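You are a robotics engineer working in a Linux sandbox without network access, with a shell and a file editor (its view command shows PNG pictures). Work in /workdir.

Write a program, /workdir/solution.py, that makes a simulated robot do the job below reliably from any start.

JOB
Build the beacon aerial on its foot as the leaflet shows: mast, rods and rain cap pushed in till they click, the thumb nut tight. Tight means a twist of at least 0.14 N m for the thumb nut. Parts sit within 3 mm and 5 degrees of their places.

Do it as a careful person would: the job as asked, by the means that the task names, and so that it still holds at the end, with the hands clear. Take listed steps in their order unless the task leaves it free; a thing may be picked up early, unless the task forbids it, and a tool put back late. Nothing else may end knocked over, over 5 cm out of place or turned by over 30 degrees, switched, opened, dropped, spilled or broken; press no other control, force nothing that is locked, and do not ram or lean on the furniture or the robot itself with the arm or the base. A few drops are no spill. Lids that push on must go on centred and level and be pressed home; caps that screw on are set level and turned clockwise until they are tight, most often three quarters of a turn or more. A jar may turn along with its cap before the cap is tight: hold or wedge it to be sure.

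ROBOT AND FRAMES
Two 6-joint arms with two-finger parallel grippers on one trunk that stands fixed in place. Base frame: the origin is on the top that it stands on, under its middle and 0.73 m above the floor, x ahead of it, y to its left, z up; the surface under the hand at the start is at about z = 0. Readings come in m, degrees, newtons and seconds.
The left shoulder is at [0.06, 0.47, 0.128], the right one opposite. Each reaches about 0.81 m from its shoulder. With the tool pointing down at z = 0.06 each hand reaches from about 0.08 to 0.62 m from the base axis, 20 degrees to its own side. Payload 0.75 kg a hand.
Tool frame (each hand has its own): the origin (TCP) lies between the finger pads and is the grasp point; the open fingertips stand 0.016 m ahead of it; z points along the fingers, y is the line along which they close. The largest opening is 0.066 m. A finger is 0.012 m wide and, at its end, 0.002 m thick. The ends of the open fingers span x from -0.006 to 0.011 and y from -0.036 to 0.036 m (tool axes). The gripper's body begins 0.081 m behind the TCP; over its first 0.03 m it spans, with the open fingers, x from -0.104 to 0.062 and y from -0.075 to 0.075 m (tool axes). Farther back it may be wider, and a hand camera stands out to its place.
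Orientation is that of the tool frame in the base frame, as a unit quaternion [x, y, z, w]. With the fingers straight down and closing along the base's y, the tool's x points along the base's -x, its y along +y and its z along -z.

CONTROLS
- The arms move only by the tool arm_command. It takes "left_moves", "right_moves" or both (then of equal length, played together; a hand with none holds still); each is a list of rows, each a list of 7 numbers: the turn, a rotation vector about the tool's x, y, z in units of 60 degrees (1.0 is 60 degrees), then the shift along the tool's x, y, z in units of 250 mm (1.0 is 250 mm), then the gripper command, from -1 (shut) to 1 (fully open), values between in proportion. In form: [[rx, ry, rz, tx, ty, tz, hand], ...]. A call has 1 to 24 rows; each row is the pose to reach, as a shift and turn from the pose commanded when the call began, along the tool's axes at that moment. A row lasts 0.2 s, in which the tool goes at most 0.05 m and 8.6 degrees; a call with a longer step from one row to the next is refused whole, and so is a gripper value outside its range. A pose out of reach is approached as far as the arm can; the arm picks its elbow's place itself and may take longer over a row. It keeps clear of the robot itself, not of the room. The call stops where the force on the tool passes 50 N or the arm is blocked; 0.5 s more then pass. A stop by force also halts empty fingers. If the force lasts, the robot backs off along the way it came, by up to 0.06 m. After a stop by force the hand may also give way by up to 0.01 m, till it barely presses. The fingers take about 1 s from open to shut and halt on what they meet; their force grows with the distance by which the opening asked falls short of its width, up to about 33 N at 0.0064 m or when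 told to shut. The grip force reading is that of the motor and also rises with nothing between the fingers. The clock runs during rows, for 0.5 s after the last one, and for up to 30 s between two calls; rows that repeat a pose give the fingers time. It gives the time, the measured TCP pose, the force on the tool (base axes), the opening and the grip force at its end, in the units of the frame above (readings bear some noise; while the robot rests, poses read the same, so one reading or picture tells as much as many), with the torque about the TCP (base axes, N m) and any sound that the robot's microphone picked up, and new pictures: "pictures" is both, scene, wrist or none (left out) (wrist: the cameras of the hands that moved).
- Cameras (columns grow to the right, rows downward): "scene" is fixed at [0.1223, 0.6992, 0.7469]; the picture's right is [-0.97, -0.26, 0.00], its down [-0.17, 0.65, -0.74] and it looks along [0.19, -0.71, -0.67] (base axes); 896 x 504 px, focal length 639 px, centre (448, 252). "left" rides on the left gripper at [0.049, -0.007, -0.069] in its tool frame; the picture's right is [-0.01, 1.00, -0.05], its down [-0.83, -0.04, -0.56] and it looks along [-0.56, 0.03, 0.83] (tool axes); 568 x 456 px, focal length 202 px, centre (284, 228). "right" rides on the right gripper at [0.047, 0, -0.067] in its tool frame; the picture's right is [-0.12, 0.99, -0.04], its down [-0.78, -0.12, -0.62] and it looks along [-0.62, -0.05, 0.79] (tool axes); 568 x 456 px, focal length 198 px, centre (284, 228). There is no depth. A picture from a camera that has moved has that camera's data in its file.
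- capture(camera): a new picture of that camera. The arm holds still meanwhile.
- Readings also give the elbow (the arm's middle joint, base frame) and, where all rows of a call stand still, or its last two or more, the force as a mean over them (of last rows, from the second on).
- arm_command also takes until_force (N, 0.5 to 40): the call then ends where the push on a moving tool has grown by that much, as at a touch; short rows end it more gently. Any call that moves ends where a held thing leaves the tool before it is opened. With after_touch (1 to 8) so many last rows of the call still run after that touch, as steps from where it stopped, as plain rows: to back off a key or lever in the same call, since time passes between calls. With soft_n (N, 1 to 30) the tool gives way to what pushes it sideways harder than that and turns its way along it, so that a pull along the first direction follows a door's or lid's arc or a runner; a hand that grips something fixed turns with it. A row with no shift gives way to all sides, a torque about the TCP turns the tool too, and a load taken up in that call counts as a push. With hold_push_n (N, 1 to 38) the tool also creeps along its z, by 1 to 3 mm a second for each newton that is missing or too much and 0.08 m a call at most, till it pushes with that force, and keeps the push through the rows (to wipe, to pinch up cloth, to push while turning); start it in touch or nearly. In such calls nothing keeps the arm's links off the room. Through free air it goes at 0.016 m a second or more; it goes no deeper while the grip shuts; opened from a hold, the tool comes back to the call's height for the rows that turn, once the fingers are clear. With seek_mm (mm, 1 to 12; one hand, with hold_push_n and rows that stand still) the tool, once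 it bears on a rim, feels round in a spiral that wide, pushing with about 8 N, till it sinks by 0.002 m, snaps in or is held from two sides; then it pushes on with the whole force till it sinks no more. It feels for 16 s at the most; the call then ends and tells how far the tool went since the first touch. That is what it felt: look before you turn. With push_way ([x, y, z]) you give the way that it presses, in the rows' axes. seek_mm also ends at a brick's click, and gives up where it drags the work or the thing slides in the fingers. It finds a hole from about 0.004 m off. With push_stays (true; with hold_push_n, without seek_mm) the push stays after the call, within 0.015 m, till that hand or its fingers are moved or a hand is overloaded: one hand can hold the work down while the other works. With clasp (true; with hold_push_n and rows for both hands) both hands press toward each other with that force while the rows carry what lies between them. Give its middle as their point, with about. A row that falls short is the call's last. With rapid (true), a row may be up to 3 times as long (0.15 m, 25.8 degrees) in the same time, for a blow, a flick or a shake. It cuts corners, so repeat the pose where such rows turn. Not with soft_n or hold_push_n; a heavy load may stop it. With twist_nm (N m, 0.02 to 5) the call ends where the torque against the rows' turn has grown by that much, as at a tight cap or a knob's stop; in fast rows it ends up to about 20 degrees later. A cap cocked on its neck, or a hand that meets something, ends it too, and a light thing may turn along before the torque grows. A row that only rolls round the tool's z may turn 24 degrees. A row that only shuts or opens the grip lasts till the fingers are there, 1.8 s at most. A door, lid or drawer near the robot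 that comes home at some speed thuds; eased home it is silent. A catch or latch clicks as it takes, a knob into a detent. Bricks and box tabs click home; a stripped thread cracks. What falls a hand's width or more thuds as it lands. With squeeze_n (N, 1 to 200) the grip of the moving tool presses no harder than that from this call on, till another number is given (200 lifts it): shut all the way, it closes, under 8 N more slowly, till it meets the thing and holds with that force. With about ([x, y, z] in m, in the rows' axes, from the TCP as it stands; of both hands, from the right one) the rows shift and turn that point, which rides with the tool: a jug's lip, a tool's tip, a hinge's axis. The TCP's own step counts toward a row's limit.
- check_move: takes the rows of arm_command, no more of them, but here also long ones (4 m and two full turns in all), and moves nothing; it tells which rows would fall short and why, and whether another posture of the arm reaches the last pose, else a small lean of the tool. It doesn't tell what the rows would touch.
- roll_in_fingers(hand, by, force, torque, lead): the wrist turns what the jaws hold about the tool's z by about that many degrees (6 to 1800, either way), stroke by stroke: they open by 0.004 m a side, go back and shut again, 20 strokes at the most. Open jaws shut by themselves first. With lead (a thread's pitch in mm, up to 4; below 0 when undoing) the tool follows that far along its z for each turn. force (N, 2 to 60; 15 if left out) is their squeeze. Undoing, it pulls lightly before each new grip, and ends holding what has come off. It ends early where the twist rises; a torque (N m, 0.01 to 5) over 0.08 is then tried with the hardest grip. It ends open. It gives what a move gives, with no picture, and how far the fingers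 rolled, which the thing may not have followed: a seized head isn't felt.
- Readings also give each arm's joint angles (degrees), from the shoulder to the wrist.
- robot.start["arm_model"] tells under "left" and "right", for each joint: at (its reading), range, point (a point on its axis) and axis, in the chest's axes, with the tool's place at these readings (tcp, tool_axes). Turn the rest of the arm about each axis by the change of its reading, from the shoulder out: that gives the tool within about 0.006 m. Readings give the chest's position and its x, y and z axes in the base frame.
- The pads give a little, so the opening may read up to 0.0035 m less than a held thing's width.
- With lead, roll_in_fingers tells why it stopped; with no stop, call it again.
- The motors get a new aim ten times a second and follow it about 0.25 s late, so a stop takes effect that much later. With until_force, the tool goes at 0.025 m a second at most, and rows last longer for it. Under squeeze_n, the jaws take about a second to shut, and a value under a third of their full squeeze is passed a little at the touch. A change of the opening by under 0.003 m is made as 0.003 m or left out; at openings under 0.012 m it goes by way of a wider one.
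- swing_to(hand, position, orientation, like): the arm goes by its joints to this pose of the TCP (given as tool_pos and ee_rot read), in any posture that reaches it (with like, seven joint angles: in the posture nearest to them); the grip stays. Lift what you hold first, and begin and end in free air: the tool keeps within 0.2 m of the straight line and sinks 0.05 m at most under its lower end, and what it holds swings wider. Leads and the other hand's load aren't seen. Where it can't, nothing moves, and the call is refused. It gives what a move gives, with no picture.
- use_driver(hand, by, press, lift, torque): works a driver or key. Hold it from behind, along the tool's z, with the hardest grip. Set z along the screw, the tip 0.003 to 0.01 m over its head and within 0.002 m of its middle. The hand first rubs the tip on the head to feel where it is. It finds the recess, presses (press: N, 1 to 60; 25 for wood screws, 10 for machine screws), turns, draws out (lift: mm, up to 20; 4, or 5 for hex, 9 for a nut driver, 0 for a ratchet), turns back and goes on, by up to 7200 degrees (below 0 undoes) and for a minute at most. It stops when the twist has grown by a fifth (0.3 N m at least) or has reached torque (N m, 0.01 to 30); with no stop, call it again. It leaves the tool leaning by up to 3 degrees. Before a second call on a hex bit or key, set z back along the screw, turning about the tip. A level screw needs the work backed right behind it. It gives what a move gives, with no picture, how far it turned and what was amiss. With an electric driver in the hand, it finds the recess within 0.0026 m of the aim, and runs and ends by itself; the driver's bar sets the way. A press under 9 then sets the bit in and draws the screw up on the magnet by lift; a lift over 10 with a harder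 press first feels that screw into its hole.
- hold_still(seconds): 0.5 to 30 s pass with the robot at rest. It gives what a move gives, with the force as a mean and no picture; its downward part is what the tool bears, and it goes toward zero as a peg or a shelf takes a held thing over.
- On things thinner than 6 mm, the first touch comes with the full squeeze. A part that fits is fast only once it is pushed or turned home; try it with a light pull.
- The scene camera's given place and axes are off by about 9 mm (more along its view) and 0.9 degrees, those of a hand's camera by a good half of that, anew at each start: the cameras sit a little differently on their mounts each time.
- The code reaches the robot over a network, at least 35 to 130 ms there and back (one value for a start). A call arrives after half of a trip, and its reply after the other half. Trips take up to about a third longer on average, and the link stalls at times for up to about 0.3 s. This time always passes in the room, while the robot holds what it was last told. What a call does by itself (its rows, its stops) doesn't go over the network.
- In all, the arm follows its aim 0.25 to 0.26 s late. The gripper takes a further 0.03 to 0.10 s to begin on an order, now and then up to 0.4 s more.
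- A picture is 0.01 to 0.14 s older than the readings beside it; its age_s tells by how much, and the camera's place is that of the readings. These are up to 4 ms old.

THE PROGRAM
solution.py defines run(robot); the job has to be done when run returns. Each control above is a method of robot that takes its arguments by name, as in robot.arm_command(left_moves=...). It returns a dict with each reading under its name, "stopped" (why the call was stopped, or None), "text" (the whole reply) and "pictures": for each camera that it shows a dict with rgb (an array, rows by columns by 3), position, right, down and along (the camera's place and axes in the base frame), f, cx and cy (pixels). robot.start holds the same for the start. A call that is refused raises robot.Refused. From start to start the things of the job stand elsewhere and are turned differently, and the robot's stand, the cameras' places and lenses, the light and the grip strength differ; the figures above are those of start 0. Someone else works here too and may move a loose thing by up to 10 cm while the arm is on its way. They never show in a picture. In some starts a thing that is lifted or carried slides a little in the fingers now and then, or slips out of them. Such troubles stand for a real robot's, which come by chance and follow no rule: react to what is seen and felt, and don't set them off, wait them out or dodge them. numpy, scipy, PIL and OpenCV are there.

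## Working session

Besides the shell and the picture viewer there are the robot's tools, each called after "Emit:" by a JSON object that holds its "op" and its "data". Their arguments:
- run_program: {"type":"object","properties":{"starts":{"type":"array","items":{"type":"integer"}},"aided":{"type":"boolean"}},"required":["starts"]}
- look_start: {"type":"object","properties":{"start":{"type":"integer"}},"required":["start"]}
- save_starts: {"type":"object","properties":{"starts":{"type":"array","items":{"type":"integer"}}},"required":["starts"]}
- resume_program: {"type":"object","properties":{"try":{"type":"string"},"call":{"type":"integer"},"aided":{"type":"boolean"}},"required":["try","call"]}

Start 0 reads:
time_s: 0.0
left_tool_pos: [0.2993, 0.1874, 0.2484]
left_ee_rot: [0.002, 1.0, 0.005, -0.005]
left_wrist_force: [0.6, -1.2, 0.5]
left_torque: [0.0, -0.02, 0.0]
left_width: 0.0659
left_grasp_force: 0.0
left_joint angles: [49.7, 2.8, 0.0, 82.8, 0.1, 95.3, 49.4]
left_elbow: [0.1083, 0.4131, 0.4249]
right_tool_pos: [0.3461, -0.0706, 0.2466]
right_ee_rot: [-0.001, 1.0, -0.007, -0.005]
right_wrist_force: [1.2, -0.6, 0.5]
right_torque: [0.0, 0.0, -0.01]
right_width: 0.0659
right_grasp_force: 0.1
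right_joint angles: [54.4, 32.4, 0.0, 38.7, 0.0, 109.9, 54.2]
right_elbow: [0.1829, -0.298, 0.349]
chest position: [-0.0, -0.0001, 0.1283]
chest axes: [[1.0, -0.0002, 0.0], [0.0002, 1.0, 0.0], [0.0, 0.0, 1.0]]
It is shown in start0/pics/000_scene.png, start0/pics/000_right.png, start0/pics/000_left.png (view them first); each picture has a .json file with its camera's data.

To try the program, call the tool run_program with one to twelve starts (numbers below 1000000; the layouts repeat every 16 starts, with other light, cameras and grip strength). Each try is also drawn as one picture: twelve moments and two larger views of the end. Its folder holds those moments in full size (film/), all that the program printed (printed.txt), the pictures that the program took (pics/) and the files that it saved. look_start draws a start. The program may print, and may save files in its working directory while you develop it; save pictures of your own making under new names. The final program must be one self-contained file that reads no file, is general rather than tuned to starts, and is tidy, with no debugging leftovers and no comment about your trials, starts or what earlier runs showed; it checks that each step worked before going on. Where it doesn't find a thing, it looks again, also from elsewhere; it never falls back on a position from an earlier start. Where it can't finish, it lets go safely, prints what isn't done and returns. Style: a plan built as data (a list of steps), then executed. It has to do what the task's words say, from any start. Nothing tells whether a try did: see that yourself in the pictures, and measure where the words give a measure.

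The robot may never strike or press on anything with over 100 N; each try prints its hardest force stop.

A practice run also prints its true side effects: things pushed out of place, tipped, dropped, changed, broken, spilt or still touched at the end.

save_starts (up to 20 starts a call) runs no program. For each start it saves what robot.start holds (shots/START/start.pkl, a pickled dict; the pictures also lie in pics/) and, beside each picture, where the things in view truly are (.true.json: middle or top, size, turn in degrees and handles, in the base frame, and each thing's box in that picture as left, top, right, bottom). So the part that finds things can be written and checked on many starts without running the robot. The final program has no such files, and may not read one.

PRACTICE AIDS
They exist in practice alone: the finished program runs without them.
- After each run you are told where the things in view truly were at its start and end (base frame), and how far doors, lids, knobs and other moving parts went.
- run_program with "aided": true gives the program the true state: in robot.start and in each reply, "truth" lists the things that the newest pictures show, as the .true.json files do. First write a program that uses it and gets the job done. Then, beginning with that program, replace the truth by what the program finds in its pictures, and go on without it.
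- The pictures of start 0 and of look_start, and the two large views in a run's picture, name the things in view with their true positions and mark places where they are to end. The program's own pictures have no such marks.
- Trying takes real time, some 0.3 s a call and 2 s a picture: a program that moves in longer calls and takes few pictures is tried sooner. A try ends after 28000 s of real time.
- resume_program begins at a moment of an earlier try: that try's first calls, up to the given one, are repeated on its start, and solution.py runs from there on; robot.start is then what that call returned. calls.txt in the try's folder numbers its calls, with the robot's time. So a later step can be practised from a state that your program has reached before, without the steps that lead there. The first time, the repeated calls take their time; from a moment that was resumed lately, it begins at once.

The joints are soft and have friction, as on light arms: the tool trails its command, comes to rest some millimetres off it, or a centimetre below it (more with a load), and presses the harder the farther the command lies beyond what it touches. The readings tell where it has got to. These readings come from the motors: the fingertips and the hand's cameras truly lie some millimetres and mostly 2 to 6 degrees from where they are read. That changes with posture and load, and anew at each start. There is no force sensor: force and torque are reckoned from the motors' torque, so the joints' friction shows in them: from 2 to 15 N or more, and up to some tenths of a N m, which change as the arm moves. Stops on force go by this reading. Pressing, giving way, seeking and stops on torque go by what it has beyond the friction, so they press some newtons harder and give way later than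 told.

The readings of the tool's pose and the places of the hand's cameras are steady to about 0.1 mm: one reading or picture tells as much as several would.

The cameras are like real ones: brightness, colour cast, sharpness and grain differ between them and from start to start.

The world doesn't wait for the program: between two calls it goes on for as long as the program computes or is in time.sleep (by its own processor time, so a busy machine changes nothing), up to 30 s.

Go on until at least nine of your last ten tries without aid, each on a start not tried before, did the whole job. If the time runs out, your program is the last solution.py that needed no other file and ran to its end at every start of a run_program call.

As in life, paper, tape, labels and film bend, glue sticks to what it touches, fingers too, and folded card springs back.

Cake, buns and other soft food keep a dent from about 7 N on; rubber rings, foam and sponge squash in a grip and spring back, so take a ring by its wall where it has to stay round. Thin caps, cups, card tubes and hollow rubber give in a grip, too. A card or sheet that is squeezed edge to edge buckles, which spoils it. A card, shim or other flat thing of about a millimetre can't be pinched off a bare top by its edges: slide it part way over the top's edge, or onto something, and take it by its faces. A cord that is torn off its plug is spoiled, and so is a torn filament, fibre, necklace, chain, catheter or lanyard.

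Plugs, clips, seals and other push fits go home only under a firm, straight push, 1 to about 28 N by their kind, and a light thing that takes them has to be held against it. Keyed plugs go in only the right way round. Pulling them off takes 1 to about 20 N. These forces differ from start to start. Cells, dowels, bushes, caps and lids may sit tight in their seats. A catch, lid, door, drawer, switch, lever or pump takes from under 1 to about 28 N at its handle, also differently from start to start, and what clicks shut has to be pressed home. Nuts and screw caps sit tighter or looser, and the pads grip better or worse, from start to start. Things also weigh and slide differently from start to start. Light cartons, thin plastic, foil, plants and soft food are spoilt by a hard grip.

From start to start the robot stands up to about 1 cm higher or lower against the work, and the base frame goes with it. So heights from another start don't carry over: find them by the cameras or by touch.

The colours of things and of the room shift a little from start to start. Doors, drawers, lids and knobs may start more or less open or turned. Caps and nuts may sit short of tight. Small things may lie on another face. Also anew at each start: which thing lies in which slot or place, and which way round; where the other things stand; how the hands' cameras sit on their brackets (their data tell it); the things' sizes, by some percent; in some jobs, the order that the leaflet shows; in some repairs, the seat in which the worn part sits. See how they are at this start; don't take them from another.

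```bash
cd /workdir; ls -laR . | head -50; cat start0/pics/*.json; nproc; free -g; python3 -V
```

```text
.:
total 16
drwxr-xr-x  4 agent agent 4096 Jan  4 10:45 .
drwxr-xr-x 22 root  root  4096 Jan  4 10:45 ..
drwxr-xr-x  2 agent agent 4096 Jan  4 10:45 pics
drwxr-xr-x  3 agent agent 4096 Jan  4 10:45 start0

./pics:
total 8
drwxr-xr-x 2 agent agent 4096 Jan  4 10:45 .
drwxr-xr-x 4 agent agent 4096 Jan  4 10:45 ..

./start0:
total 12
drwxr-xr-x 3 agent agent 4096 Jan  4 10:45 .
drwxr-xr-x 4 agent agent 4096 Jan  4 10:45 ..
drwxr-xr-x 2 agent agent 4096 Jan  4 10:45 pics

./start0/pics:
total 1468
drwxr-xr-x 2 agent agent   4096 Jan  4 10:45 .
drwxr-xr-x 3 agent agent   4096 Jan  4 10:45 ..
-rw-r--r-- 1 agent agent    193 Jan  1  1970 000_left.json
-rw-r--r-- 1 agent agent 309513 Jan  1  1970 000_left.png
-rw-r--r-- 1 agent agent    199 Jan  1  1970 000_right.json
-rw-r--r-- 1 agent agent 410568 Jan  1  1970 000_right.png
-rw-r--r-- 1 agent agent    199 Jan  1  1970 000_scene.json
-rw-r--r-- 1 agent agent 753829 Jan  1  1970 000_scene.png
{"position": [0.251, 0.1793, 0.318], "right": [0.0193, 0.998, 0.061], "down": [0.8324, -0.0499, 0.552], "along": [0.5539, 0.0401, -0.8316], "f": 201.5, "cx": 284.0, "cy": 228.0, "age_s": 0.106}{"position": [0.3005, -0.0702, 0.314], "right": [0.1217, 0.9924, 0.0214], "down": [0.7845, -0.1093, 0.6104], "along": [0.6081, -0.0575, -0.7918], "f": 197.7, "cx": 284.0, "cy": 228.0, "age_s": 0.108}{"position": [0.1223, 0.6992, 0.7469], "right": [-0.9665, -0.2565, 0.0], "down": [-0.1729, 0.6513, -0.7388], "along": [0.1895, -0.7141, -0.6739], "f": 639.1, "cx": 448.0, "cy": 252.0, "age_s": 0.109}2
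               total        used        free      shared  buff/cache   available
Mem:               3           0           3           0           0           3
Swap:              0           0           0
Python 3.13.15
```

View /workdir/start0/pics/000_scene.png

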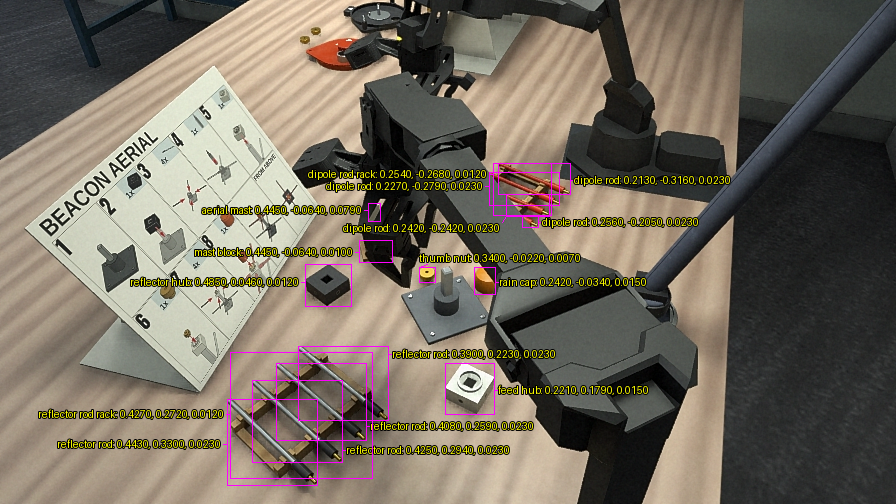

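View /workdir/start0/pics/000_right.png

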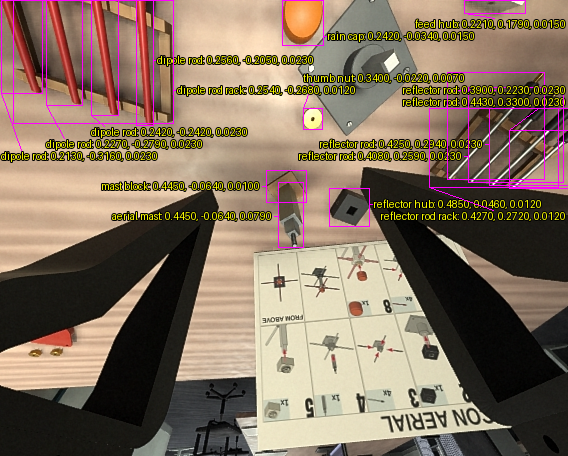

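View /workdir/start0/pics/000_left.png

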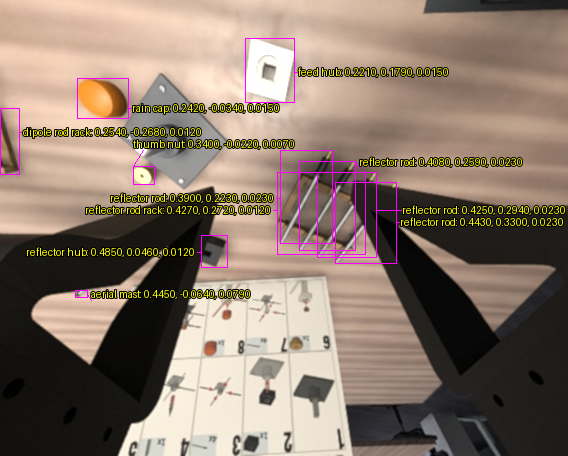

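Emit:
{"op": "save_starts", "data": {"starts": [0,1,2,3,4,5,6,7,8,9,10,11,12,13,14,15]}}

```text
shots/0: start.pkl, pics/000_scene.true.json, pics/000_right.true.json, pics/000_left.true.json
shots/1: start.pkl, pics/000_scene.true.json, pics/000_right.true.json, pics/000_left.true.json
shots/2: start.pkl, pics/000_scene.true.json, pics/000_right.true.json, pics/000_left.true.json
shots/3: start.pkl, pics/000_scene.true.json, pics/000_right.true.json, pics/000_left.true.json
shots/4: start.pkl, pics/000_scene.true.json, pics/000_right.true.json, pics/000_left.true.json
shots/5: start.pkl, pics/000_scene.true.json, pics/000_right.true.json, pics/000_left.true.json
shots/6: start.pkl, pics/000_scene.true.json, pics/000_right.true.json, pics/000_left.true.json
shots/7: start.pkl, pics/000_scene.true.json, pics/000_right.true.json, pics/000_left.true.json
shots/8: start.pkl, pics/000_scene.true.json, pics/000_right.true.json, pics/000_left.true.json
shots/9: start.pkl, pics/000_scene.true.json, pics/000_right.true.json, pics/000_left.true.json
shots/10: start.pkl, pics/000_scene.true.json, pics/000_right.true.json, pics/000_left.true.json
shots/11: start.pkl, pics/000_scene.true.json, pics/000_right.true.json, pics/000_left.true.json
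shots/12: start.pkl, pics/000_scene.true.json, pics/000_right.true.json, pics/000_left.true.json
shots/13: start.pkl, pics/000_scene.true.json, pics/000_right.true.json, pics/000_left.true.json
shots/14: start.pkl, pics/000_scene.true.json, pics/000_right.true.json, pics/000_left.true.json
shots/15: start.pkl, pics/000_scene.true.json, pics/000_right.true.json, pics/000_left.true.json
```

```bash
cd /workdir; ls -la . pics shots shots/0 2>/dev/null | head -80; pip list 2>/dev/null
```

```text
.:
total 20
drwxr-xr-x  5 agent agent 4096 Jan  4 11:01 .
drwxr-xr-x 22 root  root  4096 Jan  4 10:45 ..
drwxr-xr-x  2 agent agent 4096 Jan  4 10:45 pics
drwxr-xr-x 18 agent agent 4096 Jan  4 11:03 shots
drwxr-xr-x  3 agent agent 4096 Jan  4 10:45 start0

pics:
total 8
drwxr-xr-x 2 agent agent 4096 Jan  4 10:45 .
drwxr-xr-x 5 agent agent 4096 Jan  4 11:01 ..

shots:
total 72
drwxr-xr-x 18 agent agent 4096 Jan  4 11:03 .
drwxr-xr-x  5 agent agent 4096 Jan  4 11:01 ..
drwxr-xr-x  3 agent agent 4096 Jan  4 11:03 0
drwxr-xr-x  3 agent agent 4096 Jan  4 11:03 1
drwxr-xr-x  3 agent agent 4096 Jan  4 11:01 10
drwxr-xr-x  3 agent agent 4096 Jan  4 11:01 11
drwxr-xr-x  3 agent agent 4096 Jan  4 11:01 12
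drwxr-xr-x  3 agent agent 4096 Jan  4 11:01 13
drwxr-xr-x  3 agent agent 4096 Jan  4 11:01 14
drwxr-xr-x  3 agent agent 4096 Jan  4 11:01 15
drwxr-xr-x  3 agent agent 4096 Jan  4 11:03 2
drwxr-xr-x  3 agent agent 4096 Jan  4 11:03 3
drwxr-xr-x  3 agent agent 4096 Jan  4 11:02 4
drwxr-xr-x  3 agent agent 4096 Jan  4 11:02 5
drwxr-xr-x  3 agent agent 4096 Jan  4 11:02 6
drwxr-xr-x  3 agent agent 4096 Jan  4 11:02 7
drwxr-xr-x  3 agent agent 4096 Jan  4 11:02 8
drwxr-xr-x  3 agent agent 4096 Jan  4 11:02 9

shots/0:
total 2860
drwxr-xr-x  3 agent agent    4096 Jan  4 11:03 .
drwxr-xr-x 18 agent agent    4096 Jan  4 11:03 ..
drwxr-xr-x  2 agent agent    4096 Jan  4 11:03 pics
-rw-r--r--  1 agent agent 2913455 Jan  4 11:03 start.pkl
```

```bash
cd /workdir; ls shots/0/pics; cat shots/0/pics/000_scene.true.json; echo; python3 -c "
import pickle,numpy as np, cv2, scipy, PIL
print(cv2.__version__, scipy.__version__, np.__version__)
s=pickle.load(open('shots/0/start.pkl','rb'))
for k,v in s.items():
    if k=='pictures':
        for c,p in v.items(): print(c,{a:(b if a!='rgb' else b.shape) for a,b in p.items()})
    else: print(k,repr(v))
"; python3 -c "import torch" ; python3 -c "import sklearn"; python3 -c "import matplotlib"; python3 -c "import numba"; which gcc g++ cc
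```

```text
000_left.json
000_left.png
000_left.true.json
000_right.json
000_right.png
000_right.true.json
000_scene.json
000_scene.png
000_scene.true.json
{"time_s": 0.0, "things": [{"name": "reflector hub", "centre": [0.485, 0.046, 0.012], "size": [0.049, 0.049, 0.026], "yaw": -117.0, "tilt": 0, "foot_top_z": [0.0, 0.025], "box": [305, 264, 351, 306]}, {"name": "feed hub", "centre": [0.221, 0.179, 0.015], "size": [0.049, 0.049, 0.032], "yaw": -105.0, "tilt": 0, "foot_top_z": [0.0, 0.031], "box": [445, 363, 494, 414]}, {"name": "aerial mast", "centre": [0.445, -0.064, 0.079], "size": [0.022, 0.022, 0.143], "yaw": 28.0, "tilt": 0, "foot_top_z": [0.007, 0.151], "box": [368, 203, 380, 221]}, {"name": "reflector rod", "centre": [0.443, 0.33, 0.023], "size": [0.013, 0.013, 0.175], "yaw": -116.0, "tilt": 90, "foot_top_z": [0.017, 0.03], "box": [227, 399, 317, 485]}, {"name": "reflector rod", "centre": [0.425, 0.294, 0.023], "size": [0.013, 0.013, 0.175], "yaw": -116.0, "tilt": 90, "foot_top_z": [0.017, 0.03], "box": [252, 380, 342, 462]}, {"name": "reflector rod", "centre": [0.408, 0.259, 0.023], "size": [0.013, 0.013, 0.175], "yaw": -116.0, "tilt": 90, "foot_top_z": [0.017, 0.03], "box": [276, 363, 366, 440]}, {"name": "reflector rod", "centre": [0.39, 0.223, 0.023], "size": [0.013, 0.013, 0.175], "yaw": -116.0, "tilt": 90, "foot_top_z": [0.017, 0.03], "box": [298, 346, 388, 420]}, {"name": "dipole rod", "centre": [0.256, -0.205, 0.023], "size": [0.013, 0.013, 0.155], "yaw": -111.0, "tilt": 90, "foot_top_z": [0.017, 0.03], "box": [522, 215, 538, 227]}, {"name": "dipole rod", "centre": [0.242, -0.242, 0.023], "size": [0.013, 0.013, 0.155], "yaw": -111.0, "tilt": 90, "foot_top_z": [0.017, 0.03], "box": [506, 194, 549, 216]}, {"name": "dipole rod", "centre": [0.227, -0.279, 0.023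], "size": [0.013, 0.013, 0.155], "yaw": -111.0, "tilt": 90, "foot_top_z": [0.017, 0.03], "box": [489, 172, 559, 205]}, {"name": "dipole rod", "centre": [0.213, -0.316, 0.023], "size": [0.013, 0.013, 0.155], "yaw": -111.0, "tilt": 90, "foot_top_z": [0.017, 0.03], "box": [498, 163, 570, 194]}, {"name": "thumb nut", "centre": [0.34, -0.022, 0.007], "size": [0.026, 0.026, 0.016], "yaw": -41.0, "tilt": 0, "foot_top_z": [0.0, 0.015], "box": [419, 267, 435, 282]}, {"name": "rain cap", "centre": [0.242, -0.034, 0.015], "size": [0.042, 0.042, 0.031], "yaw": 131.0, "tilt": 0, "foot_top_z": [0.0, 0.03], "box": [474, 267, 495, 294]}, {"name": "mast block", "centre": [0.445, -0.064, 0.01], "size": [0.049, 0.049, 0.022], "yaw": -61.0, "tilt": 0, "foot_top_z": [0.0, 0.021], "box": [359, 240, 392, 262]}, {"name": "reflector rod rack", "centre": [0.427, 0.272, 0.012], "size": [0.158, 0.099, 0.025], "yaw": -116.0, "tilt": 0, "foot_top_z": [0.0, 0.024], "box": [230, 352, 372, 478]}, {"name": "dipole rod rack", "centre": [0.254, -0.268, 0.012], "size": [0.158, 0.099, 0.025], "yaw": -111.0, "tilt": 0, "foot_top_z": [0.0, 0.024], "box": [493, 163, 551, 215]}]}
4.12.0 1.16.1 2.3.5
stopped None
text 'time_s: 0.0\nleft_tool_pos: [0.2993, 0.1874, 0.2484]\nleft_ee_rot: [0.002, 1.0, 0.005, -0.005]\nleft_wrist_force: [0.6, -1.2, 0.5]\nleft_torque: [0.0, -0.02, 0.0]\nleft_width: 0.0659\nleft_grasp_force: 0.0\nleft_joint angles: [49.7, 2.8, 0.0, 82.8, 0.1, 95.3, 49.4]\nleft_elbow: [0.1083, 0.4131, 0.4249]\nright_tool_pos: [0.3461, -0.0706, 0.2466]\nright_ee_rot: [-0.001, 1.0, -0.007, -0.005]\nright_wrist_force: [1.2, -0.6, 0.5]\nright_torque: [0.0, 0.0, -0.01]\nright_width: 0.0659\nright_grasp_force: 0.1\nright_joint angles: [54.4, 32.4, 0.0, 38.7, 0.0, 109.9, 54.2]\nright_elbow: [0.1829, -0.298, 0.349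]\nchest position: [-0.0, -0.0001, 0.1283]\nchest axes: [[1.0, -0.0002, 0.0], [0.0002, 1.0, 0.0], [0.0, 0.0, 1.0]]'
time_s 0.0
left_tool_pos [0.2993, 0.1874, 0.2484]
left_ee_rot [0.002, 1.0, 0.005, -0.005]
left_wrist_force [0.6, -1.2, 0.5]
left_torque [0.0, -0.02, 0.0]
left_width 0.0659
left_grasp_force 0.0
left_joint angles [49.7, 2.8, 0.0, 82.8, 0.1, 95.3, 49.4]
left_elbow [0.1083, 0.4131, 0.4249]
right_tool_pos [0.3461, -0.0706, 0.2466]
right_ee_rot [-0.001, 1.0, -0.007, -0.005]
right_wrist_force [1.2, -0.6, 0.5]
right_torque [0.0, 0.0, -0.01]
right_width 0.0659
right_grasp_force 0.1
right_joint angles [54.4, 32.4, 0.0, 38.7, 0.0, 109.9, 54.2]
right_elbow [0.1829, -0.298, 0.349]
chest position [-0.0, -0.0001, 0.1283]
chest axes [[1.0, -0.0002, 0.0], [0.0002, 1.0, 0.0], [0.0, 0.0, 1.0]]
scene {'position': array([0.1223, 0.6992, 0.7469]), 'right': array([-0.9665, -0.2565,  0.    ]), 'down': array([-0.1729,  0.6513, -0.7388]), 'along': array([ 0.1895, -0.7141, -0.6739]), 'f': 639.1, 'cx': 448.0, 'cy': 252.0, 'age_s': 0.109, 'rgb': (504, 896, 3)}
right {'position': array([ 0.3005, -0.0702,  0.314 ]), 'right': array([0.1217, 0.9924, 0.0214]), 'down': array([ 0.7845, -0.1093,  0.6104]), 'along': array([ 0.6081, -0.0575, -0.7918]), 'f': 197.7, 'cx': 284.0, 'cy': 228.0, 'age_s': 0.108, 'rgb': (456, 568, 3)}
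left {'position': array([0.251 , 0.1793, 0.318 ]), 'right': array([0.0193, 0.998 , 0.061 ]), 'down': array([ 0.8324, -0.0499,  0.552 ]), 'along': array([ 0.5539,  0.0401, -0.8316]), 'f': 201.5, 'cx': 284.0, 'cy': 228.0, 'age_s': 0.106, 'rgb': (456, 568, 3)}
arm_model {'left': {'at': [49.69, 2.8, 0.0, 82.76, 0.14, 95.34, 49.41], 'range': [[-175.0, 175.0], [-104.0, 70.0], [0.0, 0.0], [2.0, 178.0], [-175.0, 175.0], [-105.0, 126.0], [-175.0, 175.0]], 'point': [[0.06, 0.47, -0.048], [0.06, 0.47, 0.0], [0.06, 0.47, 0.0], [0.108, 0.4135, 0.2968], [0.237, 0.2614, 0.3122], [0.3015, 0.1854, 0.32], [0.3002, 0.1865, 0.2152]], 'axis': [[0.0, 0.0, -1.0], [0.7625, 0.647, 0.0], [0.0, 0.0, 0.0], [0.7625, 0.647, 0.0], [-0.645, 0.7602, -0.0773], [0.7626, 0.6468, -0.0025], [0.0121, -0.0104, 0.9999]], 'slides': [False, False, False, False, False, False, False], 'tcp': [0.2992, 0.1875, 0.1202], 'tool_axes': [[-0.9999, 0.0042, 0.0113], [0.0043, 0.9999, 0.0104], [-0.0113, 0.0104, -0.9999]]}, 'right': {'at': [54.37, 32.42, 0.0, 38.72, 0.04, 109.91, 54.18], 'range': [[-175.0, 175.0], [-104.0, 70.0], [0.0, 0.0], [2.0, 178.0], [-175.0, 175.0], [-105.0, 126.0], [-175.0, 175.0]], 'point': [[0.06, -0.47, -0.048], [0.06, -0.47, 0.0], [0.06, -0.47, 0.0], [0.183, -0.2984, 0.2213], [0.2932, -0.1446, 0.286], [0.3484, -0.0677, 0.3183], [0.3472, -0.0692, 0.2136]], 'axis': [[0.0, 0.0, 1.0], [-0.8128, 0.5825, 0.0], [0.0, 0.0, 0.0], [-0.8128, 0.5825, 0.0], [0.5513, 0.7692, 0.3232], [-0.8129, 0.5824, 0.0006], [-0.0112, -0.0145, -0.9998]], 'slides': [False, False, False, False, False, False, False], 'tcp': [0.3462, -0.0706, 0.1186], 'tool_axes': [[-0.9999, -0.0028, 0.0104], [-0.0029, 0.9999, -0.0145], [-0.0104, -0.0145, -0.9998]]}}Traceback (most recent call last):
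  File "<string>", line 1, in <module>
    import torch
ModuleNotFoundError: No module named 'torch'
Traceback (most recent call last):
  File "<string>", line 1, in <module>
    import sklearn
ModuleNotFoundError: No module named 'sklearn'
Traceback (most recent call last):
  File "<string>", line 1, in <module>
    import matplotlib
ModuleNotFoundError: No module named 'matplotlib'
Traceback (most recent call last):
  File "<string>", line 1, in <module>
    import numba
ModuleNotFoundError: No module named 'numba'
which: no gcc in (/usr/local/sbin:/usr/local/bin:/usr/sbin:/usr/bin:/sbin:/bin)
which: no g++ in (/usr/local/sbin:/usr/local/bin:/usr/sbin:/usr/bin:/sbin:/bin)
which: no cc in (/usr/local/sbin:/usr/local/bin:/usr/sbin:/usr/bin:/sbin:/bin)
```

```bash
cd /workdir; mkdir -p v; python3 -c "
import cv2,numpy as np
for k in range(4):
    ims=[cv2.imread(f'shots/{i}/pics/000_scene.png') for i in range(4*k,4*k+4)]
    cv2.imwrite(f'v/sc{k}.png',np.vstack([np.hstack(ims[:2]),np.hstack(ims[2:])]))
"
```

```text
(no output)
```

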